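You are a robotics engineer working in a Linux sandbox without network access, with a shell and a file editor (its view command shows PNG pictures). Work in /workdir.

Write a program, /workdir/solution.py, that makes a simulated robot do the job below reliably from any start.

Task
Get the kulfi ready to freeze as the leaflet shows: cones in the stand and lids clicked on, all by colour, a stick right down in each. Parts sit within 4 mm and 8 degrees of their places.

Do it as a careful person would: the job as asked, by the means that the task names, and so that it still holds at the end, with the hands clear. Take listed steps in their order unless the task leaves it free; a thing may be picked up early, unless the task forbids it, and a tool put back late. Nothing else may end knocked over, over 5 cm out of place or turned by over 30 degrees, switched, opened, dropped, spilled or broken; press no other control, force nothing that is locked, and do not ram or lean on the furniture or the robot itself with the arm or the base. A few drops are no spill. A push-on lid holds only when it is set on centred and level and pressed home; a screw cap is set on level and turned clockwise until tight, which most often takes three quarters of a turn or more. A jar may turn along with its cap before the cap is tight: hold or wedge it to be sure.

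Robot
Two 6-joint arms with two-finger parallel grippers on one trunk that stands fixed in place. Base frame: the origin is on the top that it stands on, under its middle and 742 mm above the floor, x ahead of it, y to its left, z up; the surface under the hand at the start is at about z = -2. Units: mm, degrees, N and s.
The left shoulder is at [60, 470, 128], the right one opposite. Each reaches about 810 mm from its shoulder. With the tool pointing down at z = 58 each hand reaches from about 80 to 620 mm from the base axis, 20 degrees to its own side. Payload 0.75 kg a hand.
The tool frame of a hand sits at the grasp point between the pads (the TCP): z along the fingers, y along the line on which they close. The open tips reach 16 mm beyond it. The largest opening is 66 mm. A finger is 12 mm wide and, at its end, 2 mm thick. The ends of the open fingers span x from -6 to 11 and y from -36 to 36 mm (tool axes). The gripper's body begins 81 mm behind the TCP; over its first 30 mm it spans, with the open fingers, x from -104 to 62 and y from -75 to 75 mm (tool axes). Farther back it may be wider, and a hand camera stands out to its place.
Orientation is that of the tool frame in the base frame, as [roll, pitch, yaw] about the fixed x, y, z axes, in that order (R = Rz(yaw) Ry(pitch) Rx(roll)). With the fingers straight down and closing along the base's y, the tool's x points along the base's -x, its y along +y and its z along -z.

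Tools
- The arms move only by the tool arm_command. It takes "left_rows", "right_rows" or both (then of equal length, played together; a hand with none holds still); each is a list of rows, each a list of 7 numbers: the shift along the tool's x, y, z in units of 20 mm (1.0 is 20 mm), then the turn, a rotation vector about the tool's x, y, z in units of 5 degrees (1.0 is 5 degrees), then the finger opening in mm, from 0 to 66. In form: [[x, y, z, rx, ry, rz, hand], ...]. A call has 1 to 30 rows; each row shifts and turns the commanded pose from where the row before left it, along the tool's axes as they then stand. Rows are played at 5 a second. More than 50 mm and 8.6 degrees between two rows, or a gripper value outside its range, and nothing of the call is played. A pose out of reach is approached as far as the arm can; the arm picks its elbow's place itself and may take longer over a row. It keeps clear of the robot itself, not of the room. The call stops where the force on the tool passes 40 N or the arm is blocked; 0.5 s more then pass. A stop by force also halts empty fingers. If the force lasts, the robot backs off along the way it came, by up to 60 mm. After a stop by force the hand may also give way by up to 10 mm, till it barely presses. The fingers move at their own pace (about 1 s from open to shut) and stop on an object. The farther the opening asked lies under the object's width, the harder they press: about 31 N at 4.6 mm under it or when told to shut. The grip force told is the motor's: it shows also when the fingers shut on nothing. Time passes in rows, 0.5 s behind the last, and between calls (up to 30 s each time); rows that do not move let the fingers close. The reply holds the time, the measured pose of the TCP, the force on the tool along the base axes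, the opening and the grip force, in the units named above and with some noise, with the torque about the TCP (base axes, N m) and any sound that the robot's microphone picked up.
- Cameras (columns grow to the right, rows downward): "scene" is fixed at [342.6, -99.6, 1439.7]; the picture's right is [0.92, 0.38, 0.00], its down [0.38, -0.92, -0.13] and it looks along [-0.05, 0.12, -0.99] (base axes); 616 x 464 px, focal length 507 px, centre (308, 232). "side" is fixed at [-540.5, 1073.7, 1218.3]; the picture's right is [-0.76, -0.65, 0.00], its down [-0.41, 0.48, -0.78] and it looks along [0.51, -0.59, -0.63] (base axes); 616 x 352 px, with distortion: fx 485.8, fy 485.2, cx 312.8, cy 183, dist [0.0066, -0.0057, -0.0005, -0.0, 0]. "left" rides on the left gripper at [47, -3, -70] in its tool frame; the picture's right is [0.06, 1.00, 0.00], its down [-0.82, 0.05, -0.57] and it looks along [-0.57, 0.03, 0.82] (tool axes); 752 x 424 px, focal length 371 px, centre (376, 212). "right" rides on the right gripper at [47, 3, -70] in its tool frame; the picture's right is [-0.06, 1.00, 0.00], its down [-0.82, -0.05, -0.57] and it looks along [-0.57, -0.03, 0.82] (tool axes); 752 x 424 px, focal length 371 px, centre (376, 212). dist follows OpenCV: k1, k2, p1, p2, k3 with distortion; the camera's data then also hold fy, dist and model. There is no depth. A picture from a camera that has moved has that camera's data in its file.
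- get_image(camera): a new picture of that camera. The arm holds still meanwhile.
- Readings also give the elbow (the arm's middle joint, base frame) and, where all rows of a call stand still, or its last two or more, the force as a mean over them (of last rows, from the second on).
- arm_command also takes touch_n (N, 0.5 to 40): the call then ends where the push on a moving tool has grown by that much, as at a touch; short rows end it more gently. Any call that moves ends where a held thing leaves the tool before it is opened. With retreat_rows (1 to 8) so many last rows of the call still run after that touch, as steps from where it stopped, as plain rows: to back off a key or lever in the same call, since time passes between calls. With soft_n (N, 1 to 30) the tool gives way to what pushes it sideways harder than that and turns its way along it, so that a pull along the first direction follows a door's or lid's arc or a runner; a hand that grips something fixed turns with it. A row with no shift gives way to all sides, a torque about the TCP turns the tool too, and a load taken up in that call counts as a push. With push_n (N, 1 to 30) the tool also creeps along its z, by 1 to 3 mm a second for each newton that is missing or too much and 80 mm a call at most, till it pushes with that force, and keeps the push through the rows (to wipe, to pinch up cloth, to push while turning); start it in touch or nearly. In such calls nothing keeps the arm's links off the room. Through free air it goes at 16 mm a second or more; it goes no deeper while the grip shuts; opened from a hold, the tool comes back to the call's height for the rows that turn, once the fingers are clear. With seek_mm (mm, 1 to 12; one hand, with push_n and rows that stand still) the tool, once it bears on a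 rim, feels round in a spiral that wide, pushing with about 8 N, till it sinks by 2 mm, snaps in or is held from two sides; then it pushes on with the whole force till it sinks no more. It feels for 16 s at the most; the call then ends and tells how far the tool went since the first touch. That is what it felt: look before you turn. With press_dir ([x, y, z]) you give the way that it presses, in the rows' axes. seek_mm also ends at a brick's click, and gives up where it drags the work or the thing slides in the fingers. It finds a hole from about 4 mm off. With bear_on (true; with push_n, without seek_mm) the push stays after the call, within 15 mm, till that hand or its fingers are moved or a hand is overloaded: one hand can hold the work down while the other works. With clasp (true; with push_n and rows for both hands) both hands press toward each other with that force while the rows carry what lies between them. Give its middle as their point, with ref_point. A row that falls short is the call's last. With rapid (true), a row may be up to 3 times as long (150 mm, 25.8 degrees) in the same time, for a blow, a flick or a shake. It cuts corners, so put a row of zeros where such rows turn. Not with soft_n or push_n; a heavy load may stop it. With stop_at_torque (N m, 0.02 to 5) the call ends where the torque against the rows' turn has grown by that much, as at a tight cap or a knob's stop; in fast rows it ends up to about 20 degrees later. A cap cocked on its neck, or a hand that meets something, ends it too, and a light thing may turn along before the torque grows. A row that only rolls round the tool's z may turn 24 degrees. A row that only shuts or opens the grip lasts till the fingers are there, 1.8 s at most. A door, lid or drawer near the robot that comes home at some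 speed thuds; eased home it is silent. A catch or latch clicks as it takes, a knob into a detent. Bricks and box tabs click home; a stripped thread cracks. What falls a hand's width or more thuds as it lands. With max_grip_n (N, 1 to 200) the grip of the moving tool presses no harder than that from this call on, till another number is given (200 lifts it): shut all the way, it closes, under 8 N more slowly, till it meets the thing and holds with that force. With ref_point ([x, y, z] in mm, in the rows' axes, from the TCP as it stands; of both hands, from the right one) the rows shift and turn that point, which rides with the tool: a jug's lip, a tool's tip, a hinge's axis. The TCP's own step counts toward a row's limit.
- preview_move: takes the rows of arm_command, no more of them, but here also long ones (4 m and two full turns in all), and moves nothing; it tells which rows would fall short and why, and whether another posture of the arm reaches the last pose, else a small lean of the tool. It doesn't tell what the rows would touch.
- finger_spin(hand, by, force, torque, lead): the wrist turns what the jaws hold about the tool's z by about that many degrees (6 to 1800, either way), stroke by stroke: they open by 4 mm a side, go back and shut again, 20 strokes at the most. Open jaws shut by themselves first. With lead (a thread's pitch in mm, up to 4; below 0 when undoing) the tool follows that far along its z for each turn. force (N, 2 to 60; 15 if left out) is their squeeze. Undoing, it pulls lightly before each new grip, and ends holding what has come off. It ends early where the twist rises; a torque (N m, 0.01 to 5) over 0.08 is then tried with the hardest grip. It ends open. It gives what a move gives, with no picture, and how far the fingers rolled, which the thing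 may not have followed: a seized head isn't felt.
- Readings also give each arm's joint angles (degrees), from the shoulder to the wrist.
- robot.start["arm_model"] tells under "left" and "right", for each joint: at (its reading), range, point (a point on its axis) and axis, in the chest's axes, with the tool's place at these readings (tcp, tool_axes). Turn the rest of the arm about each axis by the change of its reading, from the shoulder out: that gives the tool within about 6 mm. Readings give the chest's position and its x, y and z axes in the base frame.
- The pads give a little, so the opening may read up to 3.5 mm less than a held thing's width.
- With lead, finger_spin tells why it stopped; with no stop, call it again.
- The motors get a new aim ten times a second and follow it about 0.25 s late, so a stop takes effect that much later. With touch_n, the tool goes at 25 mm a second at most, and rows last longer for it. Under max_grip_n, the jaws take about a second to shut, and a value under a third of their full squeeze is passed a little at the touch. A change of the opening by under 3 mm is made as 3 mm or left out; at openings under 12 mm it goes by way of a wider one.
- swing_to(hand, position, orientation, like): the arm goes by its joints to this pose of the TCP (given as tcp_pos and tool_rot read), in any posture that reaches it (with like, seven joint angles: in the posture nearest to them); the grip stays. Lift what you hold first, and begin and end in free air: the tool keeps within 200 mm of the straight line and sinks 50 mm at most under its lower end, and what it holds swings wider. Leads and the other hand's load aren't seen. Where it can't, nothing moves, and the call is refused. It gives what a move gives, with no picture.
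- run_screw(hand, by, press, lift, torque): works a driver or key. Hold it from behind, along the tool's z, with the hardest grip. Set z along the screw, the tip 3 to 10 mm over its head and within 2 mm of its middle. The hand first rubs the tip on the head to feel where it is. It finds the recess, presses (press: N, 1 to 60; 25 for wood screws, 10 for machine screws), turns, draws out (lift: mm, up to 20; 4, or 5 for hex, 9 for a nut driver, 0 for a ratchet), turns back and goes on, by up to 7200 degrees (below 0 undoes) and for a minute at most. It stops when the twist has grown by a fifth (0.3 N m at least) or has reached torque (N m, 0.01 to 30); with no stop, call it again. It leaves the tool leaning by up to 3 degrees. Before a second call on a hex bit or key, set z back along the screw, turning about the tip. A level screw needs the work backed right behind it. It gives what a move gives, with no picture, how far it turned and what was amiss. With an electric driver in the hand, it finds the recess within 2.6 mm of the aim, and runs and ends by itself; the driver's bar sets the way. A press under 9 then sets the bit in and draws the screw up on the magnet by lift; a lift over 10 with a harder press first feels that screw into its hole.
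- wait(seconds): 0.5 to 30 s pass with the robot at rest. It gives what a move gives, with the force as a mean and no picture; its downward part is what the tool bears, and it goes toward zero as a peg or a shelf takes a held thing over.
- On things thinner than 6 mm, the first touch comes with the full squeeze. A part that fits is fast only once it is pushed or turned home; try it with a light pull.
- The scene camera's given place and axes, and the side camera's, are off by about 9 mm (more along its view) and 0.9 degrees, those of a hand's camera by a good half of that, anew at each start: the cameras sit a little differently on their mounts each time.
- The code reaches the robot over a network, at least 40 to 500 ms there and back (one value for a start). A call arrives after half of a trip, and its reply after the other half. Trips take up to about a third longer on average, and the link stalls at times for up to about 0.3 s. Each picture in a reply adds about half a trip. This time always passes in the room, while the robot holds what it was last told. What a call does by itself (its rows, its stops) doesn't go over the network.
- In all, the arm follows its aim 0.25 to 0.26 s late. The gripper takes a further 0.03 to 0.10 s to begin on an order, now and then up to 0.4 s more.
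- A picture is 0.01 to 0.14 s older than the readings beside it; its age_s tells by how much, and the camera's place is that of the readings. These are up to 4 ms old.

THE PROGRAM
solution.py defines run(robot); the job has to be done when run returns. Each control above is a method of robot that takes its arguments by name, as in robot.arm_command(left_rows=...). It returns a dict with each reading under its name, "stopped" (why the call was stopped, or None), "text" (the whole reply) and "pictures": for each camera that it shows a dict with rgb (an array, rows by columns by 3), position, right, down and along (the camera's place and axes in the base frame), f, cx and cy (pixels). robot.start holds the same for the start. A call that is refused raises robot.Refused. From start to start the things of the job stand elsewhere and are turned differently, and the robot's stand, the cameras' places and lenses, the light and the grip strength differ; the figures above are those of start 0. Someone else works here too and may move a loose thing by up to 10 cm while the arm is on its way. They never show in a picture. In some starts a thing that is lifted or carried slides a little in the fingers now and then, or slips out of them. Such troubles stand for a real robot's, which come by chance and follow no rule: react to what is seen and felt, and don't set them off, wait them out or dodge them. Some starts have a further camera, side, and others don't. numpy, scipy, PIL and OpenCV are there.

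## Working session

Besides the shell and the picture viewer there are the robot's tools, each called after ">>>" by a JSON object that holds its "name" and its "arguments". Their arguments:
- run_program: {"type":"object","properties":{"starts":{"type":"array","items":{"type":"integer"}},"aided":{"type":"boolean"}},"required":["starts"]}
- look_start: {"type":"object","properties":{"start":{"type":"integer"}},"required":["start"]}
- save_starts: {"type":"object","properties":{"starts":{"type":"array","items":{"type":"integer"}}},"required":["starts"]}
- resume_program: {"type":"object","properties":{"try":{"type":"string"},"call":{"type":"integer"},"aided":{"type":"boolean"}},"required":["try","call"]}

Start 0 reads:
clock: 0.0
left_tcp_pos: [345.7, 79.2, 224.5]
left_tool_rot: [179.4, -0.4, 180.0]
left_force: [0.7, 1.5, -1.3]
left_wrist_torque: [-0.02, -0.03, 0.0]
left_grip_width: 66.0
left_grasp_force: 0.1
left_joint angles: [53.8, 27.7, 0.0, 51.0, 0.0, 102.0, 53.8]
left_elbow: [174.0, 314.9, 365.9]
right_tcp_pos: [313.0, -165.9, 225.6]
right_tool_rot: [-179.5, -0.4, -179.9]
right_force: [0.3, 0.7, 0.8]
right_wrist_torque: [0.05, -0.02, 0.0]
right_grip_width: 66.0
right_grasp_force: 0.0
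right_joint angles: [50.2, 7.5, 0.0, 81.0, 0.1, 92.1, 50.1]
right_elbow: [123.0, -394.9, 418.2]
chest position: [-0.1, 0.0, 128.1]
chest axes: [[1.0, -0.0003, 0.0], [0.0003, 1.0, 0.0], [0.0, 0.0, 1.0]]
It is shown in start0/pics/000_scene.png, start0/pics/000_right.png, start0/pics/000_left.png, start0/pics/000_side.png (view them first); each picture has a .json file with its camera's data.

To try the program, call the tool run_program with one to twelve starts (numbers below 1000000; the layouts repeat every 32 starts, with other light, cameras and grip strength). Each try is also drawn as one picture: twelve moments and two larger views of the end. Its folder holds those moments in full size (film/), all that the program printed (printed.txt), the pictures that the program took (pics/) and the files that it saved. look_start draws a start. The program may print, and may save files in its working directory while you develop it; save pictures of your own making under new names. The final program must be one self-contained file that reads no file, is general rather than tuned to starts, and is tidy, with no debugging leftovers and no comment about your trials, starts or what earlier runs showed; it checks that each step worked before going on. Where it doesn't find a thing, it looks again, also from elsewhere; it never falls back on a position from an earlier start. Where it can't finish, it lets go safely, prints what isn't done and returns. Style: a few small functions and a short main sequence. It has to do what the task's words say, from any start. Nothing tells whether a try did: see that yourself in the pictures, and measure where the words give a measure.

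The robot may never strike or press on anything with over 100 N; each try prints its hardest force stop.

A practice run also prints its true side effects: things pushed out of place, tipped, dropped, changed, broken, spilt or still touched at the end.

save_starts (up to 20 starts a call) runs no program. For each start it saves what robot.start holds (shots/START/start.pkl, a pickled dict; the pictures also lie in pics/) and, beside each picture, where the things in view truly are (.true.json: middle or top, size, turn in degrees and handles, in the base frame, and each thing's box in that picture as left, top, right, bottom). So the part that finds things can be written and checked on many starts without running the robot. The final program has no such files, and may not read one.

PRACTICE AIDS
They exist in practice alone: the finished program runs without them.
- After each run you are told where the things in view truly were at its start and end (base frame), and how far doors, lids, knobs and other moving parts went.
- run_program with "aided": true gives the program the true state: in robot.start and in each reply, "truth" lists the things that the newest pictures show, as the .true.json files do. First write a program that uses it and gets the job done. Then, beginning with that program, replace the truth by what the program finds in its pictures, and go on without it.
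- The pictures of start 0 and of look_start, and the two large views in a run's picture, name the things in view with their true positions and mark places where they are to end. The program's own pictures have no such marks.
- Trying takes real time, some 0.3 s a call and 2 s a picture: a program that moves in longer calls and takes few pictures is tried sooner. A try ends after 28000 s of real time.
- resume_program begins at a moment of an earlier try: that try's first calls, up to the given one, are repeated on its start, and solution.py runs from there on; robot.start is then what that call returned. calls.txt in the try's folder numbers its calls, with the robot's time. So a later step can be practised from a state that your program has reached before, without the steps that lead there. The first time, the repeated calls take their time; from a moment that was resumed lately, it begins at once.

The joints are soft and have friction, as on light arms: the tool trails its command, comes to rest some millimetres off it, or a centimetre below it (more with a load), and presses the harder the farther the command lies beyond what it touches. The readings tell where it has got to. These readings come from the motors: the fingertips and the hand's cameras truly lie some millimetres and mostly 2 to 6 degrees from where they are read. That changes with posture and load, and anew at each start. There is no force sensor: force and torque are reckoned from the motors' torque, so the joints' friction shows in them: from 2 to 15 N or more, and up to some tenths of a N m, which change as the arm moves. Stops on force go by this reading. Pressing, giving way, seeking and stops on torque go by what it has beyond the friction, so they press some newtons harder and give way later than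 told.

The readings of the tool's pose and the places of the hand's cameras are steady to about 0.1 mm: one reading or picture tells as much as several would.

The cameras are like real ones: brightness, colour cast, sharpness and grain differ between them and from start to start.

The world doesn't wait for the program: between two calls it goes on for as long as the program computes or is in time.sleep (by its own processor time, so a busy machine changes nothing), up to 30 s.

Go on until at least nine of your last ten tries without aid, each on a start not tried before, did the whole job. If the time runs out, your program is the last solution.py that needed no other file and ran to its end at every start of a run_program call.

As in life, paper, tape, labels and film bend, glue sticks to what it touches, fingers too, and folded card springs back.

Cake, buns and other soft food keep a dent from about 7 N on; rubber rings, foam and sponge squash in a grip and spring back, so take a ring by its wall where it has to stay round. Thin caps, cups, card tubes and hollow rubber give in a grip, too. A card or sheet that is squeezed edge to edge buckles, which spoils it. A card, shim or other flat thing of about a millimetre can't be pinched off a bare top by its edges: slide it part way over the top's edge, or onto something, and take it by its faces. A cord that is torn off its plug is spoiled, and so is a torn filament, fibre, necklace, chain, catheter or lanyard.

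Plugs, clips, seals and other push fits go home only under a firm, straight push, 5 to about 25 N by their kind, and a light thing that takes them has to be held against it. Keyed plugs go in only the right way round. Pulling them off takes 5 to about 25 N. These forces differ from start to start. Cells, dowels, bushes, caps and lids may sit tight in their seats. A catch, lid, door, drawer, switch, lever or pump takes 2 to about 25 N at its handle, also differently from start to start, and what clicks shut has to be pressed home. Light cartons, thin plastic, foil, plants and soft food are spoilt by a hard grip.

```bash
cd /workdir; ls -laR . | head -50; for f in start0/pics/*.json; do echo $f; cat $f; echo; done; nproc; python3 -V
```

```text
.:
total 16
drwxr-xr-x  4 agent agent 4096 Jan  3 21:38 .
drwxr-xr-x 22 root  root  4096 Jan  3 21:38 ..
drwxr-xr-x  2 agent agent 4096 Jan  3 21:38 pics
drwxr-xr-x  3 agent agent 4096 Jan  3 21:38 start0

./pics:
total 8
drwxr-xr-x 2 agent agent 4096 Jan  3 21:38 .
drwxr-xr-x 4 agent agent 4096 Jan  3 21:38 ..

./start0:
total 12
drwxr-xr-x 3 agent agent 4096 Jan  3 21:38 .
drwxr-xr-x 4 agent agent 4096 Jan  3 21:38 ..
drwxr-xr-x 2 agent agent 4096 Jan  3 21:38 pics

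./start0/pics:
total 1612
drwxr-xr-x 2 agent agent   4096 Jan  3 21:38 .
drwxr-xr-x 3 agent agent   4096 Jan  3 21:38 ..
-rw-r--r-- 1 agent agent    194 Jan  1  1970 000_left.json
-rw-r--r-- 1 agent agent 439816 Jan  1  1970 000_left.png
-rw-r--r-- 1 agent agent    197 Jan  1  1970 000_right.json
-rw-r--r-- 1 agent agent 390093 Jan  1  1970 000_right.png
-rw-r--r-- 1 agent agent    194 Jan  1  1970 000_scene.json
-rw-r--r-- 1 agent agent 439778 Jan  1  1970 000_scene.png
-rw-r--r-- 1 agent agent    275 Jan  1  1970 000_side.json
-rw-r--r-- 1 agent agent 347478 Jan  1  1970 000_side.png
start0/pics/000_left.json
{"position": [299.0, 75.7, 294.9], "right": [-0.0587, 0.9982, 0.0112], "down": [0.8201, 0.0418, 0.5706], "along": [0.5691, 0.0427, -0.8212], "f": 370.8, "cx": 376.0, "cy": 212.0, "age_s": 0.079}
start0/pics/000_right.json
{"position": [265.9, -161.8, 295.7], "right": [0.0594, 0.9982, -0.0084], "down": [0.8202, -0.044, 0.5703], "along": [0.5689, -0.0407, -0.8214], "f": 370.8, "cx": 376.0, "cy": 212.0, "age_s": 0.076}
start0/pics/000_scene.json
{"position": [342.6, -99.6, 1439.7], "right": [0.9249, 0.3802, 0.0], "down": [0.3772, -0.9175, -0.1261], "along": [-0.0479, 0.1166, -0.992], "f": 507.4, "cx": 308.0, "cy": 232.0, "age_s": 0.077}
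start0/pics/000_side.json
{"position": [-540.5, 1073.7, 1218.3], "right": [-0.7592, -0.6509, 0.0], "down": [-0.4098, 0.478, -0.7769], "along": [0.5057, -0.5898, -0.6296], "f": 485.8, "cx": 312.8, "cy": 183.0, "fy": 485.2, "dist": [0.0066, -0.0057, -0.0005, -0.0, 0], "model": "radial", "age_s": 0.105}
2
Python 3.13.15
```

View /workdir/start0/pics/000_scene.png

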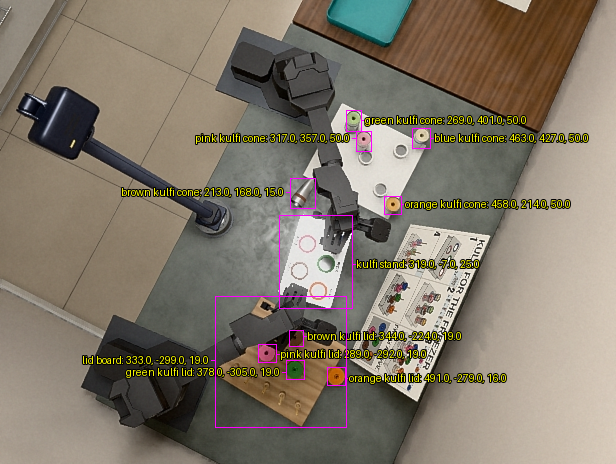

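View /workdir/start0/pics/000_right.png

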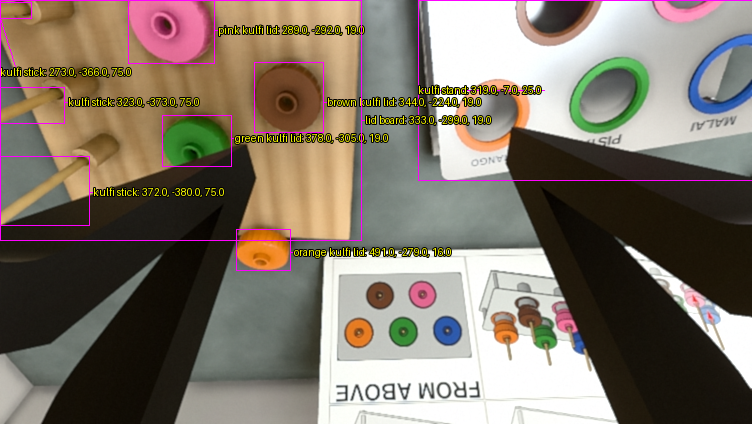

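View /workdir/start0/pics/000_left.png

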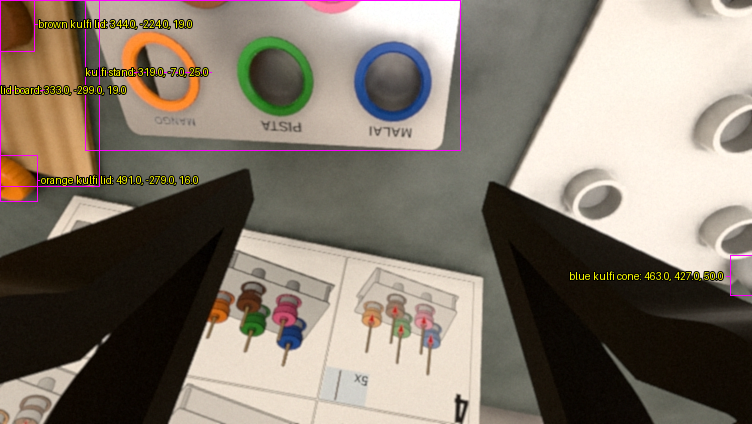

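View /workdir/start0/pics/000_side.png

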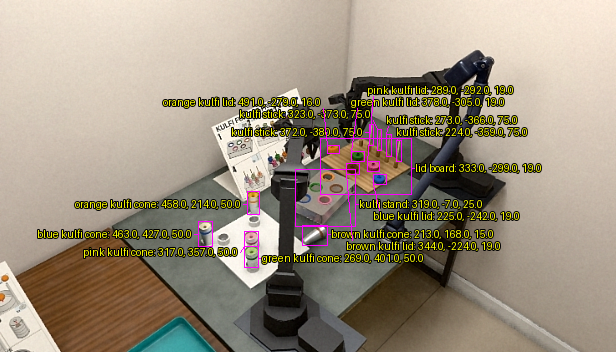

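>>> {"name": "save_starts", "arguments": {"starts": [0,1,2,3,4,5,6,7,8,9,10,11,12,13,14,15,16,17,18,19]}}

```text
shots/0: start.pkl, pics/000_scene.true.json, pics/000_right.true.json, pics/000_left.true.json, pics/000_side.true.json
shots/1: start.pkl, pics/000_scene.true.json, pics/000_right.true.json, pics/000_left.true.json, pics/000_side.true.json
shots/2: start.pkl, pics/000_scene.true.json, pics/000_right.true.json, pics/000_left.true.json, pics/000_side.true.json
shots/3: start.pkl, pics/000_scene.true.json, pics/000_right.true.json, pics/000_left.true.json, pics/000_side.true.json
shots/4: start.pkl, pics/000_scene.true.json, pics/000_right.true.json, pics/000_left.true.json, pics/000_side.true.json
shots/5: start.pkl, pics/000_scene.true.json, pics/000_right.true.json, pics/000_left.true.json, pics/000_side.true.json
start 6: the simulator could not run this start; take another
shots/7: start.pkl, pics/000_scene.true.json, pics/000_right.true.json, pics/000_left.true.json, pics/000_side.true.json
shots/8: start.pkl, pics/000_scene.true.json, pics/000_right.true.json, pics/000_left.true.json, pics/000_side.true.json
shots/9: start.pkl, pics/000_scene.true.json, pics/000_right.true.json, pics/000_left.true.json, pics/000_side.true.json
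shots/10: start.pkl, pics/000_scene.true.json, pics/000_right.true.json, pics/000_left.true.json, pics/000_side.true.json
shots/11: start.pkl, pics/000_scene.true.json, pics/000_right.true.json, pics/000_left.true.json, pics/000_side.true.json
shots/12: start.pkl, pics/000_scene.true.json, pics/000_right.true.json, pics/000_left.true.json, pics/000_side.true.json
shots/13: start.pkl, pics/000_scene.true.json, pics/000_right.true.json, pics/000_left.true.json, pics/000_side.true.json
shots/14: start.pkl, pics/000_scene.true.json, pics/000_right.true.json, pics/000_left.true.json, pics/000_side.true.json
shots/15: start.pkl, pics/000_scene.true.json, pics/000_right.true.json, pics/000_left.true.json, pics/000_side.true.json
shots/16: start.pkl, pics/000_scene.true.json, pics/000_right.true.json, pics/000_left.true.json, pics/000_side.true.json
shots/17: start.pkl, pics/000_scene.true.json, pics/000_right.true.json, pics/000_left.true.json, pics/000_side.true.json
shots/18: start.pkl, pics/000_scene.true.json, pics/000_right.true.json, pics/000_left.true.json, pics/000_side.true.json
shots/19: start.pkl, pics/000_scene.true.json, pics/000_right.true.json, pics/000_left.true.json, pics/000_side.true.json
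```

>>> {"name": "look_start", "arguments": {"start": 1}}

```text
clock: 0.0
left_tcp_pos: [338.8, 104.0, 220.8]
left_tool_rot: [179.4, -0.5, 179.9]
left_force: [0.5, -0.7, 1.2]
left_wrist_torque: [0.02, 0.01, 0.02]
left_grip_width: 65.9
left_grasp_force: 0.0
left_joint angles: [52.7, 21.4, 0.0, 61.9, 0.0, 97.5, 52.6]
left_elbow: [160.0, 338.9, 386.2]
right_tcp_pos: [308.3, -174.9, 255.1]
right_tool_rot: [-179.5, -0.3, 180.0]
right_force: [0.2, 0.1, -0.5]
right_wrist_torque: [-0.01, 0.07, -0.02]
right_grip_width: 65.9
right_grasp_force: 0.2
right_joint angles: [50.0, 5.9, 0.0, 77.5, 0.0, 97.2, 49.9]
right_elbow: [118.1, -401.0, 420.0]
chest position: [0.1, 0.0, 127.9]
chest axes: [[1.0, 0.0, 0.0], [0.0, 1.0, 0.0], [0.0, 0.0, 1.0]]
pictures: runs/002_start1/pics/000_scene.png, runs/002_start1/pics/000_right.png, runs/002_start1/pics/000_left.png, runs/002_start1/pics/000_side.png
```

>>> {"name": "save_starts", "arguments": {"starts": [20,21,22,23,24,25,26,27,28,29,30,31,38]}}

```text
shots/20: start.pkl, pics/000_scene.true.json, pics/000_right.true.json, pics/000_left.true.json, pics/000_side.true.json
shots/21: start.pkl, pics/000_scene.true.json, pics/000_right.true.json, pics/000_left.true.json, pics/000_side.true.json
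start 22: the simulator could not run this start; take another
shots/23: start.pkl, pics/000_scene.true.json, pics/000_right.true.json, pics/000_left.true.json, pics/000_side.true.json
shots/24: start.pkl, pics/000_scene.true.json, pics/000_right.true.json, pics/000_left.true.json, pics/000_side.true.json
shots/25: start.pkl, pics/000_scene.true.json, pics/000_right.true.json, pics/000_left.true.json, pics/000_side.true.json
shots/26: start.pkl, pics/000_scene.true.json, pics/000_right.true.json, pics/000_left.true.json, pics/000_side.true.json
shots/27: start.pkl, pics/000_scene.true.json, pics/000_right.true.json, pics/000_left.true.json, pics/000_side.true.json
shots/28: start.pkl, pics/000_scene.true.json, pics/000_right.true.json, pics/000_left.true.json, pics/000_side.true.json
shots/29: start.pkl, pics/000_scene.true.json, pics/000_right.true.json, pics/000_left.true.json, pics/000_side.true.json
shots/30: start.pkl, pics/000_scene.true.json, pics/000_right.true.json, pics/000_left.true.json, pics/000_side.true.json
shots/31: start.pkl, pics/000_scene.true.json, pics/000_right.true.json, pics/000_left.true.json, pics/000_side.true.json
shots/38: start.pkl, pics/000_scene.true.json, pics/000_right.true.json, pics/000_left.true.json, pics/000_side.true.json
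```

```bash
cd /workdir; ls shots/0 shots/0/pics; cat shots/0/pics/000_scene.true.json; echo; cat shots/0/pics/000_side.true.json; python3 -c "
import pickle
s=pickle.load(open('shots/0/start.pkl','rb'))
for k,v in s.items():
    if k=='pictures':
        for c,p in v.items(): print(c,{a:(b if a!='rgb' else b.shape) for a,b in p.items()})
    else: print(k,':',v)
"; pip list 2>/dev/null
```

```text
shots/0:
pics
start.pkl

shots/0/pics:
000_left.json
000_left.png
000_left.true.json
000_right.json
000_right.png
000_right.true.json
000_scene.json
000_scene.png
000_scene.true.json
000_side.json
000_side.png
000_side.true.json
{"time_s": 0.0, "things": [{"name": "kulfi stand", "centre": [319.0, -7.0, 25.0], "size": [230.0, 150.0, 54.0], "yaw": -84.0, "tilt": 0, "foot_top_z": [-2.0, 52.0], "box": [279, 215, 352, 308]}, {"name": "blue kulfi cone", "centre": [463.0, 427.0, 50.0], "size": [41.0, 39.0, 85.0], "yaw": 85.0, "tilt": 0, "foot_top_z": [8.0, 93.0], "box": [412, 128, 430, 148]}, {"name": "kulfi stick", "centre": [224.0, -359.0, 75.0], "size": [6.0, 6.0, 135.0], "yaw": -98.0, "tilt": 0, "foot_top_z": [8.0, 143.0]}, {"name": "green kulfi cone", "centre": [269.0, 401.0, 50.0], "size": [41.0, 39.0, 85.0], "yaw": -96.0, "tilt": 0, "foot_top_z": [8.0, 93.0], "box": [346, 110, 361, 131]}, {"name": "kulfi stick", "centre": [273.0, -366.0, 75.0], "size": [6.0, 6.0, 135.0], "yaw": -98.0, "tilt": 0, "foot_top_z": [8.0, 143.0]}, {"name": "orange kulfi cone", "centre": [458.0, 214.0, 50.0], "size": [41.0, 39.0, 85.0], "yaw": -154.0, "tilt": 0, "foot_top_z": [8.0, 93.0], "box": [384, 196, 401, 214]}, {"name": "kulfi stick", "centre": [323.0, -373.0, 75.0], "size": [6.0, 6.0, 135.0], "yaw": -98.0, "tilt": 0, "foot_top_z": [8.0, 143.0]}, {"name": "pink kulfi cone", "centre": [317.0,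 357.0, 50.0], "size": [41.0, 39.0, 85.0], "yaw": -177.0, "tilt": 0, "foot_top_z": [8.0, 93.0], "box": [356, 131, 371, 151]}, {"name": "kulfi stick", "centre": [372.0, -380.0, 75.0], "size": [6.0, 6.0, 135.0], "yaw": -98.0, "tilt": 0, "foot_top_z": [8.0, 143.0]}, {"name": "brown kulfi cone", "centre": [213.0, 168.0, 15.0], "size": [41.0, 39.0, 85.0], "yaw": 6.0, "tilt": 84, "foot_top_z": [-15.0, 44.0], "box": [290, 178, 315, 208]}, {"name": "blue kulfi lid", "centre": [225.0, -242.0, 19.0], "size": [49.0, 49.0, 22.0], "yaw": 168.0, "tilt": 0, "foot_top_z": [8.0, 30.0]}, {"name": "green kulfi lid", "centre": [378.0, -305.0, 19.0], "size": [49.0, 49.0, 22.0], "yaw": -98.0, "tilt": 0, "foot_top_z": [8.0, 30.0], "box": [286, 360, 304, 379]}, {"name": "orange kulfi lid", "centre": [491.0, -279.0, 16.0], "size": [49.0, 49.0, 22.0], "yaw": 83.0, "tilt": 17, "foot_top_z": [-2.0, 34.0], "box": [327, 367, 345, 385]}, {"name": "pink kulfi lid", "centre": [289.0, -292.0, 19.0], "size": [49.0, 49.0, 22.0], "yaw": -98.0, "tilt": 0, "foot_top_z": [8.0, 30.0], "box": [258, 344, 276, 362]}, {"name": "brown kulfi lid", "centre": [344.0, -224.0, 19.0], "size": [49.0, 49.0, 22.0], "yaw": -98.0, "tilt": 0, "foot_top_z": [8.0, 30.0], "box": [289, 330, 303, 346]}, {"name": "lid board", "centre": [333.0, -299.0, 19.0], "size": [250.0, 280.0, 42.0], "yaw": -98.0, "tilt": 0, "foot_top_z": [-2.0, 40.0], "box": [215, 296, 346, 427]}]}
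{"time_s": 0.0, "things": [{"name": "kulfi stand", "centre": [319.0, -7.0, 25.0], "size": [230.0, 150.0, 54.0], "yaw": -84.0, "tilt": 0, "foot_top_z": [-2.0, 52.0], "box": [295, 169, 355, 226]}, {"name": "blue kulfi cone", "centre": [463.0, 427.0, 50.0], "size": [41.0, 39.0, 85.0], "yaw": 85.0, "tilt": 0, "foot_top_z": [8.0, 93.0], "box": [198, 221, 212, 246]}, {"name": "kulfi stick", "centre": [224.0, -359.0, 75.0], "size": [6.0, 6.0, 135.0], "yaw": -98.0, "tilt": 0, "foot_top_z": [8.0, 143.0], "box": [396, 140, 401, 161]}, {"name": "green kulfi cone", "centre": [269.0, 401.0, 50.0], "size": [41.0, 39.0, 85.0], "yaw": -96.0, "tilt": 0, "foot_top_z": [8.0, 93.0], "box": [244, 246, 258, 267]}, {"name": "kulfi stick", "centre": [273.0, -366.0, 75.0], "size": [6.0, 6.0, 135.0], "yaw": -98.0, "tilt": 0, "foot_top_z": [8.0, 143.0], "box": [386, 134, 391, 156]}, {"name": "orange kulfi cone", "centre": [458.0, 214.0, 50.0], "size": [41.0, 39.0, 85.0], "yaw": -154.0, "tilt": 0, "foot_top_z": [8.0, 93.0], "box": [247, 191, 259, 214]}, {"name": "kulfi stick", "centre": [323.0, -373.0, 75.0], "size": [6.0, 6.0, 135.0], "yaw": -98.0, "tilt": 0, "foot_top_z": [8.0, 143.0], "box": [377, 129, 381, 150]}, {"name": "pink kulfi cone", "centre": [317.0, 357.0, 50.0], "size": [41.0, 39.0, 85.0], "yaw": -177.0, "tilt": 0, "foot_top_z": [8.0, 93.0], "box": [244, 231, 258, 246]}, {"name": "kulfi stick", "centre": [372.0, -380.0, 75.0], "size": [6.0, 6.0, 135.0], "yaw": -98.0, "tilt": 0, "foot_top_z": [8.0, 143.0], "box": [369, 124, 373, 145]}, {"name": "brown kulfi cone", "centre": [213.0, 168.0, 15.0], "size": [41.0, 39.0, 85.0], "yaw": 6.0, "tilt": 84, "foot_top_z": [-15.0, 44.0], "box": [302, 225, 327, 245]}, {"name": "blue kulfi lid", "centre": [225.0, -242.0, 19.0], "size": [49.0, 49.0, 22.0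], "yaw": 168.0, "tilt": 0, "foot_top_z": [8.0, 30.0], "box": [373, 174, 386, 184]}, {"name": "green kulfi lid", "centre": [378.0, -305.0, 19.0], "size": [49.0, 49.0, 22.0], "yaw": -98.0, "tilt": 0, "foot_top_z": [8.0, 30.0], "box": [351, 151, 364, 161]}, {"name": "orange kulfi lid", "centre": [491.0, -279.0, 16.0], "size": [49.0, 49.0, 22.0], "yaw": 83.0, "tilt": 17, "foot_top_z": [-2.0, 34.0], "box": [327, 145, 339, 153]}, {"name": "pink kulfi lid", "centre": [289.0, -292.0, 19.0], "size": [49.0, 49.0, 22.0], "yaw": -98.0, "tilt": 0, "foot_top_z": [8.0, 30.0], "box": [367, 161, 379, 171]}, {"name": "brown kulfi lid", "centre": [344.0, -224.0, 19.0], "size": [49.0, 49.0, 22.0], "yaw": -98.0, "tilt": 0, "foot_top_z": [8.0, 30.0], "box": [346, 163, 359, 174]}, {"name": "lid board", "centre": [333.0, -299.0, 19.0], "size": [250.0, 280.0, 42.0], "yaw": -98.0, "tilt": 0, "foot_top_z": [-2.0, 40.0], "box": [320, 138, 411, 194]}]}stopped : None
text : clock: 0.0
left_tcp_pos: [345.7, 79.2, 224.5]
left_tool_rot: [179.4, -0.4, 180.0]
left_force: [0.7, 1.5, -1.3]
left_wrist_torque: [-0.02, -0.03, 0.0]
left_grip_width: 66.0
left_grasp_force: 0.1
left_joint angles: [53.8, 27.7, 0.0, 51.0, 0.0, 102.0, 53.8]
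left_elbow: [174.0, 314.9, 365.9]
right_tcp_pos: [313.0, -165.9, 225.6]
right_tool_rot: [-179.5, -0.4, -179.9]
right_force: [0.3, 0.7, 0.8]
right_wrist_torque: [0.05, -0.02, 0.0]
right_grip_width: 66.0
right_grasp_force: 0.0
right_joint angles: [50.2, 7.5, 0.0, 81.0, 0.1, 92.1, 50.1]
right_elbow: [123.0, -394.9, 418.2]
chest position: [-0.1, 0.0, 128.1]
chest axes: [[1.0, -0.0003, 0.0], [0.0003, 1.0, 0.0], [0.0, 0.0, 1.0]]
clock : 0.0
left_tcp_pos : [345.7, 79.2, 224.5]
left_tool_rot : [179.4, -0.4, 180.0]
left_force : [0.7, 1.5, -1.3]
left_wrist_torque : [-0.02, -0.03, 0.0]
left_grip_width : 66.0
left_grasp_force : 0.1
left_joint angles : [53.8, 27.7, 0.0, 51.0, 0.0, 102.0, 53.8]
left_elbow : [174.0, 314.9, 365.9]
right_tcp_pos : [313.0, -165.9, 225.6]
right_tool_rot : [-179.5, -0.4, -179.9]
right_force : [0.3, 0.7, 0.8]
right_wrist_torque : [0.05, -0.02, 0.0]
right_grip_width : 66.0
right_grasp_force : 0.0
right_joint angles : [50.2, 7.5, 0.0, 81.0, 0.1, 92.1, 50.1]
right_elbow : [123.0, -394.9, 418.2]
chest position : [-0.1, 0.0, 128.1]
chest axes : [[1.0, -0.0003, 0.0], [0.0003, 1.0, 0.0], [0.0, 0.0, 1.0]]
scene {'position': array([ 342.6,  -99.6, 1439.7]), 'right': array([0.9249, 0.3802, 0.    ]), 'down': array([ 0.3772, -0.9175, -0.1261]), 'along': array([-0.0479,  0.1166, -0.992 ]), 'f': 507.4, 'cx': 308.0, 'cy': 232.0, 'age_s': 0.077, 'rgb': (464, 616, 3)}
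right {'position': array([ 265.9, -161.8,  295.7]), 'right': array([ 0.0594,  0.9982, -0.0084]), 'down': array([ 0.8202, -0.044 ,  0.5703]), 'along': array([ 0.5689, -0.0407, -0.8214]), 'f': 370.8, 'cx': 376.0, 'cy': 212.0, 'age_s': 0.076, 'rgb': (424, 752, 3)}
left {'position': array([299. ,  75.7, 294.9]), 'right': array([-0.0587,  0.9982,  0.0112]), 'down': array([0.8201, 0.0418, 0.5706]), 'along': array([ 0.5691,  0.0427, -0.8212]), 'f': 370.8, 'cx': 376.0, 'cy': 212.0, 'age_s': 0.079, 'rgb': (424, 752, 3)}
side {'position': array([-540.5, 1073.7, 1218.3]), 'right': array([-0.7592, -0.6509,  0.    ]), 'down': array([-0.4098,  0.478 , -0.7769]), 'along': array([ 0.5057, -0.5898, -0.6296]), 'f': 485.8, 'cx': 312.8, 'cy': 183.0, 'fy': 485.2, 'dist': array([ 0.0066, -0.0057, -0.0005, -0.    ,  0.    ]), 'model': 'radial', 'age_s': 0.105, 'rgb': (352, 616, 3)}
arm_model : {'left': {'at': [53.81, 27.75, 0.0, 51.03, -0.01, 102.0, 53.77], 'range': [[-175.0, 175.0], [-104.0, 70.0], [0.0, 0.0], [2.0, 178.0], [-175.0, 175.0], [-105.0, 126.0], [-175.0, 175.0]], 'point': [[60.0, 470.0, -48.0], [60.0, 470.0, 0.0], [60.0, 470.0, 0.0], [173.6, 314.7, 237.8], [289.4, 156.4, 276.8], [347.3, 77.2, 296.2], [346.5, 78.4, 191.5]], 'axis': [[0.0, 0.0, -1.0], [0.8071, 0.5904, 0.0], [0.0, 0.0, 0.0], [0.8071, 0.5904, 0.0], [-0.5791, 0.7917, -0.1947], [0.8071, 0.5904, 0.0001], [0.0078, -0.0109, 0.9999]], 'slides': [False, False, False, False, False, False, False], 'tcp': [345.8, 79.4, 96.5], 'tool_axes': [[-1.0, 0.0, 0.0071], [0.0001, 0.9999, 0.0109], [-0.0071, 0.0109, -0.9999]]}, 'right': {'at': [50.21, 7.48, 0.0, 81.05, 0.06, 92.13, 50.08], 'range': [[-175.0, 175.0], [-104.0, 70.0], [0.0, 0.0], [2.0, 178.0], [-175.0, 175.0], [-105.0, 126.0], [-175.0, 175.0]], 'point': [[60.0, -470.0, -48.0],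 [60.0, -470.0, 0.0], [60.0, -470.0, 0.0], [122.8, -394.6, 289.7], [250.7, -241.0, 294.9], [314.7, -164.2, 297.5], [313.9, -165.1, 192.7]], 'axis': [[0.0, 0.0, 1.0], [-0.7684, 0.64, 0.0], [0.0, 0.0, 0.0], [-0.7684, 0.64, 0.0], [0.6398, 0.7681, 0.0258], [-0.7684, 0.64, 0.0011], [-0.0081, -0.0081, -0.9999]], 'slides': [False, False, False, False, False, False, False], 'tcp': [313.2, -165.8, 97.7], 'tool_axes': [[-1.0, -0.0015, 0.0073], [-0.0015, 1.0, -0.008], [-0.0073, -0.0081, -0.9999]]}}
```

```bash
cd /workdir; mkdir -p dev; cat > dev/truth.py <<'E'
import json,glob,os
def truth(s):
    out={}
    for f in glob.glob(f'/workdir/shots/{s}/pics/*.true.json'):
        for t in json.load(open(f))['things']:
            out[(t['name'],tuple(t['centre']))]=t
    return list(out.values())
STARTS=sorted(int(d) for d in os.listdir('/workdir/shots') if os.path.exists(f'/workdir/shots/{d}/start.pkl'))
if __name__=='__main__':
    for s in STARTS:
        T=truth(s)
        print('---',s, 'side' if os.path.exists(f'/workdir/shots/{s}/pics/000_side.png') else '')
        for k in ['stand','board','cone','lid','stick']:
            print('  ',k,' '.join(f"{t['name'][:2]}{tuple(int(c) for c in t['centre'])}"+(f"y{t['yaw']:.0f}" if k in('stand','board') or t['tilt']>5 else '')+(f"T{t['tilt']}" if t['tilt'] else '') for t in T if t['name'].endswith(k)).replace(', ',','))
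        o=[t for t in T if not any(t['name'].endswith(k) for k in ['stand','board','cone','lid','stick'])]
        if o: print('  other',[(t['name'],t['centre'],t['size']) for t in o])
E
python3 dev/truth.py
```

```text
--- 0 side
   stand ku(319,-7,25)y-84
   board li(333,-299,19)y-98
   cone bl(463,427,50) gr(269,401,50) or(458,214,50) pi(317,357,50) br(213,168,15)y6T84
   lid bl(225,-242,19) gr(378,-305,19) or(491,-279,16)y83T17 pi(289,-292,19) br(344,-224,19)
   stick ku(224,-359,75) ku(273,-366,75) ku(323,-373,75) ku(372,-380,75)
--- 1 side
   stand ku(276,23,21)y-94
   board 
   cone bl(395,386,47) gr(144,338,37) or(444,221,47) pi(320,316,47) br(200,206,47)
   lid bl(165,-215,14)y61T24 gr(364,-252,15) or(418,-146,15) pi(275,-266,15) br(307,-185,15)
   stick ku(233,-350,72) ku(283,-341,72) ku(332,-333,72) ku(381,-325,72) ku(431,-316,72)
--- 2 side
   stand ku(303,-16,20)y-110
   board 
   cone bl(453,279,45) gr(232,422,35) or(445,204,45) pi(345,240,45) br(182,203,35)
   lid bl(127,-212,4) gr(357,-305,14) or(413,-207,14) pi(261,-324,14) br(321,-225,14)
   stick ku(204,-362,70) ku(253,-368,70) ku(303,-374,70) ku(352,-380,70) ku(402,-386,70)
--- 3 side
   stand ku(345,-22,17)y-107
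   board 
   cone bl(485,367,7)y-52T84 gr(192,379,43) or(398,162,43) pi(311,275,43) br(250,168,43)
   lid bl(244,-256,11) gr(407,-323,11) or(460,-220,11) pi(317,-332,11) br(354,-223,11)
   stick ku(270,-412,68) ku(320,-407,68) ku(369,-402,68) ku(419,-397,68) ku(469,-392,68)
--- 4 side
   stand ku(271,28,23)y-107
   board li(321,-283,17)y-92
   cone bl(472,372,48) gr(192,395,38) or(424,239,48) pi(347,354,48) br(152,280,38)
   lid bl(134,-238,7) gr(366,-285,17) or(426,-144,12)y-75T15 pi(276,-282,17) br(324,-208,17)
   stick ku(219,-354,73) ku(268,-356,73) ku(318,-358,73) ku(368,-360,73)
--- 5 side
   stand ku(307,-92,26)y169
   board 
   cone bl(447,310,52) gr(188,299,42) or(425,72,16)y177T84 pi(366,247,52) br(244,207,52)
   lid bl(169,-320,10) gr(392,-363,20) or(421,-232,20) pi(297,-346,20) br(335,-267,20)
   stick ku(249,-425,77) ku(299,-421,77) ku(349,-416,77) ku(398,-412,77) ku(448,-407,77)
--- 7 side
   stand ku(297,-58,17)y-138
   board 
   cone bl(502,357,7)y-99T85 gr(224,408,7)y179T84 or(465,116,7)y-163T85 pi(314,320,43) br(270,184,43)
   lid bl(184,-300,2) gr(405,-340,12) or(451,-265,12) pi(317,-373,12) br(353,-270,12)
   stick ku(260,-415,68) ku(310,-415,68) ku(360,-415,68) ku(410,-415,68) ku(460,-415,68)
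--- 8 side
   stand ku(300,-15,18)y-90
   board 
   cone bl(418,381,44) gr(193,415,8)y-160T84 or(442,189,44) pi(326,266,44) br(192,69,8)y-17T84
   lid bl(176,-246,3) gr(425,-320,13) or(453,-233,13) pi(336,-325,13) br(376,-248,13)
   stick ku(285,-403,69) ku(335,-400,69) ku(385,-397,69) ku(435,-394,69) ku(485,-391,69)
--- 9 side
   stand ku(339,8,24)y-92
   board 
   cone bl(483,236,14)y26T84 gr(207,387,50) or(377,223,50) pi(290,265,50) br(220,255,50)
   lid bl(205,-295,18) gr(383,-308,18) or(419,-196,18) pi(296,-333,18) br(304,-194,17)y22T23
   stick ku(263,-420,75) ku(312,-406,75) ku(360,-393,75) ku(408,-379,75) ku(456,-366,75)
--- 10 side
   stand ku(282,-46,18)y-81
   board li(358,-310,12)y-84
   cone bl(371,338,43) gr(110,264,8)y-85T84 or(388,145,8)y-13T84 pi(290,301,43) br(241,163,43)
   lid bl(188,-237,7)y-62T13 gr(403,-305,12) or(448,-161,9)y9T16 pi(305,-334,12) br(351,-235,12)
   stick ku(266,-395,68) ku(316,-390,68) ku(366,-385,68) ku(415,-380,68)
--- 11 side
   stand ku(308,-58,18)y2
   board 
   cone bl(433,329,43) gr(128,240,8)y-86T84 or(413,154,43) pi(311,260,43) br(236,155,43)
   lid bl(223,-251,12) gr(402,-316,12) or(439,-237,12) pi(312,-325,12) br(344,-185,9)y43T18
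   stick ku(265,-405,68) ku(314,-400,68) ku(364,-395,68) ku(414,-391,68) ku(464,-386,68)
--- 12 side
   stand ku(317,13,22)y-92
   board 
   cone bl(403,332,47) gr(206,390,47) or(397,210,47) pi(298,246,47) br(142,150,37)
   lid bl(184,-275,13)y31T19 gr(380,-316,16) or(427,-201,16) pi(289,-300,16) br(331,-174,16)
   stick ku(236,-377,72) ku(286,-375,72) ku(336,-373,72) ku(386,-372,72) ku(436,-370,72)
--- 13 side
   stand ku(282,-43,22)y-43
   board 
   cone bl(404,414,11)y180T85 gr(159,338,37) or(412,134,47) pi(321,259,47) br(210,234,47)
   lid bl(208,-301,16) gr(368,-355,16) or(416,-282,16) pi(278,-352,16) br(321,-267,16)
   stick ku(220,-424,72) ku(270,-426,72) ku(320,-428,72) ku(370,-430,72) ku(420,-433,72)
--- 14 side
   stand ku(390,-42,18)y-85
   board 
   cone bl(434,388,44) gr(203,288,44) or(520,262,8)y117T84 pi(335,265,44) br(222,193,44)
   lid bl(252,-291,12) gr(430,-309,12) or(470,-231,12) pi(341,-316,12) br(380,-238,12)
   stick ku(291,-395,69) ku(341,-391,69) ku(391,-387,69) ku(441,-383,69) ku(491,-380,69)
--- 15 side
   stand ku(321,-49,19)y-91
   board 
   cone bl(427,309,45) gr(223,342,45) or(445,245,45) pi(334,254,45) br(285,130,45)
   lid bl(231,-317,11)y-137T19 gr(422,-351,13) or(470,-197,10)y117T18 pi(336,-335,13) br(379,-226,13)
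   stick ku(281,-410,70) ku(331,-410,70) ku(381,-409,70) ku(431,-409,70) ku(481,-409,70)
--- 16 side
   stand ku(268,-12,21)y-102
   board 
   cone bl(424,295,47) gr(169,331,47) or(395,189,47) pi(277,250,47) br(208,177,47)
   lid bl(209,-228,16) gr(368,-309,16) or(446,-289,16) pi(278,-308,16) br(324,-233,16)
   stick ku(223,-383,72) ku(273,-383,72) ku(323,-383,72) ku(373,-384,72) ku(423,-384,72)
--- 17 side
   stand ku(361,-42,24)y-12
   board 
   cone bl(401,318,50) gr(133,256,40) or(473,83,14)y11T84 pi(350,200,50) br(170,88,40)
   lid bl(192,-257,8) gr(436,-338,18) or(495,-215,18) pi(351,-323,18) br(387,-243,18)
   stick ku(305,-404,75) ku(355,-398,75) ku(404,-392,75) ku(454,-386,75) ku(504,-380,75)
--- 18 side
   stand ku(325,-59,19)y-29
   board 
   cone bl(542,276,44) gr(283,303,44) or(500,114,44) pi(394,232,44) br(212,248,8)y-133T84
   lid bl(215,-258,13) gr(379,-355,13) or(456,-313,13) pi(292,-320,13) br(345,-250,13)
   stick ku(229,-389,69) ku(279,-394,69) ku(329,-399,69) ku(379,-405,69) ku(428,-410,69)
--- 19 side
   stand ku(296,-85,22)y155
   board 
   cone bl(500,405,11)y132T84 gr(230,265,47) or(423,38,11)y0T84 pi(365,208,47) br(291,92,47)
   lid bl(190,-327,16) gr(373,-355,16) or(442,-254,16) pi(283,-356,16) br(327,-281,16)
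   stick ku(229,-432,72) ku(279,-431,72) ku(329,-431,72) ku(379,-430,72) ku(429,-430,72)
--- 20 side
   stand ku(325,-89,25)y-113
   board 
   cone bl(415,371,14)y-162T84 gr(188,243,40) or(455,92,50) pi(327,188,50) br(180,141,40)
   lid bl(245,-311,19) gr(384,-377,19) or(492,-351,15)y-106T16 pi(294,-383,19) br(334,-305,19)
   stick ku(244,-461,75) ku(294,-458,75) ku(344,-455,75) ku(394,-451,75) ku(444,-448,75)
--- 21 side
   stand ku(283,-81,17)y-17
   board 
   cone bl(456,323,43) gr(225,366,43) or(333,75,7)y121T84 pi(337,293,43) br(186,216,43)
   lid bl(179,-277,7)y-55T14 gr(384,-368,12) or(467,-207,7)y-1T15 pi(292,-343,12) br(333,-242,12)
   stick ku(237,-418,68) ku(287,-418,68) ku(337,-418,68) ku(387,-419,68) ku(437,-419,68)
--- 23 side
   stand ku(314,-112,18)y-89
   board 
   cone bl(458,289,43) gr(233,383,7)y163T84 or(400,82,43) pi(304,167,43) br(199,148,43)
   lid bl(172,-328,11)y1T24 gr(357,-393,12) or(435,-297,12) pi(268,-386,12) br(325,-289,12)
   stick ku(207,-457,68) ku(257,-461,68) ku(307,-464,68) ku(357,-468,68) ku(407,-472,68)
--- 24 side
   stand ku(277,-122,19)y-10
   board 
   cone bl(423,284,44) gr(171,311,44) or(420,110,44) pi(302,178,44) br(235,37,8)y-176T84
   lid bl(135,-291,3) gr(367,-363,13) or(423,-267,13) pi(277,-360,13) br(323,-269,13)
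   stick ku(220,-434,69) ku(270,-435,69) ku(320,-437,69) ku(370,-438,69) ku(420,-440,69)
--- 25 side
   stand ku(365,21,19)y-111
   board li(382,-285,13)y-93
   cone bl(435,327,45) gr(214,366,45) or(438,256,45) pi(348,277,45) br(166,233,35)
   lid bl(249,-238,14) gr(427,-307,14) or(495,-172,14) pi(337,-282,14) br(386,-210,14)
   stick ku(278,-354,70) ku(328,-357,70) ku(378,-360,70) ku(428,-363,70)
--- 26 side
   stand ku(302,-45,20)y-90
   board 
   cone bl(404,268,45) gr(184,247,45) or(461,80,10)y14T85 pi(316,235,45) br(193,186,45)
   lid bl(178,-323,4) gr(398,-330,14) or(465,-242,14) pi(308,-337,14) br(347,-259,14)
   stick ku(259,-416,70) ku(309,-412,70) ku(359,-408,70) ku(409,-404,70) ku(459,-400,70)
--- 27 side
   stand ku(321,-92,20)y-97
   board 
   cone bl(443,349,36) gr(211,299,46) or(482,164,46) pi(371,248,46) br(173,155,10)y64T84
   lid bl(210,-310,15) gr(389,-377,15) or(452,-239,11)y-121T17 pi(294,-392,15) br(342,-303,15)
   stick ku(245,-455,71) ku(295,-454,71) ku(345,-453,71) ku(395,-452,71) ku(445,-451,71)
--- 28 side
   stand ku(373,-14,20)y-86
   board 
   cone bl(425,345,46) gr(173,386,46) or(420,222,46) pi(312,262,46) br(245,170,46)
   lid bl(229,-202,12)y18T21 gr(431,-271,14) or(516,-230,14) pi(342,-282,14) br(378,-202,14)
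   stick ku(295,-362,71) ku(345,-357,71) ku(395,-351,71) ku(445,-345,71) ku(494,-339,71)
--- 29 side
   stand ku(353,3,17)y-177
   board 
   cone bl(440,345,43) gr(165,322,33) or(449,251,43) pi(359,281,43) br(199,169,33)
   lid bl(187,-250,9)y-20T21 gr(381,-263,11) or(432,-151,11) pi(291,-265,11) br(334,-189,11)
   stick ku(237,-340,68) ku(287,-340,68) ku(337,-339,68) ku(387,-338,68) ku(437,-337,68)
--- 30 side
   stand ku(319,-77,18)y-97
   board 
   cone bl(464,266,33) gr(220,243,43) or(428,53,8)y-157T84 pi(311,149,43) br(238,110,43)
   lid bl(197,-294,12) gr(364,-368,12) or(432,-257,12) pi(282,-367,12) br(317,-275,12)
   stick ku(228,-432,68) ku(278,-427,68) ku(328,-424,68) ku(378,-421,68) ku(427,-417,68)
--- 31 side
   stand ku(301,-44,18)y-109
   board 
   cone bl(429,322,34) gr(179,293,44) or(398,155,34) pi(303,252,44) br(167,133,44)
   lid bl(212,-307,12) gr(378,-366,12) or(436,-227,12) pi(294,-343,12) br(332,-264,12)
   stick ku(246,-423,69) ku(296,-418,69) ku(346,-414,69) ku(396,-409,69) ku(445,-405,69)
--- 38 side
   stand ku(359,-94,22)y-90
   board 
   cone bl(503,281,47) gr(289,327,47) or(391,79,11)y-93T84 pi(339,279,47) br(217,233,47)
   lid bl(152,-318,6) gr(378,-367,16) or(446,-265,16) pi(288,-359,16) br(338,-251,16)
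   stick ku(228,-431,72)T2 ku(279,-433,72) ku(330,-437,72)T1 ku(378,-441,72) ku(428,-445,72)
```

```bash
cd /workdir; cat > dev/mont.py <<'E'
import sys,cv2,numpy as np
def mont(files,out,cols=3,scale=1.0,crop=None):
    ims=[cv2.imread(f) if isinstance(f,str) else f for f in files]
    if crop: ims=[i[crop[1]:crop[3],crop[0]:crop[2]] for i in ims]
    ims=[cv2.resize(i,None,fx=scale,fy=scale,interpolation=cv2.INTER_CUBIC if scale>1 else cv2.INTER_AREA) for i in ims]
    h=max(i.shape[0] for i in ims);w=max(i.shape[1] for i in ims)
    rows=(len(ims)+cols-1)//cols
    M=np.zeros((rows*h,cols*w,3),np.uint8)
    for k,i in enumerate(ims):
        M[k//cols*h:k//cols*h+i.shape[0],k%cols*w:k%cols*w+i.shape[1]]=i
    cv2.imwrite(out,M)
if __name__=='__main__':
    mont(sys.argv[4:],sys.argv[1],int(sys.argv[2]),float(sys.argv[3]))
E
python3 dev/mont.py pics/m1.png 3 1 shots/{1,2,3,4,5,7}/pics/000_scene.png; python3 dev/mont.py pics/m2.png 2 1 shots/{1,2,3,4}/pics/000_{right,left}.png
```

```text
(no output)
```

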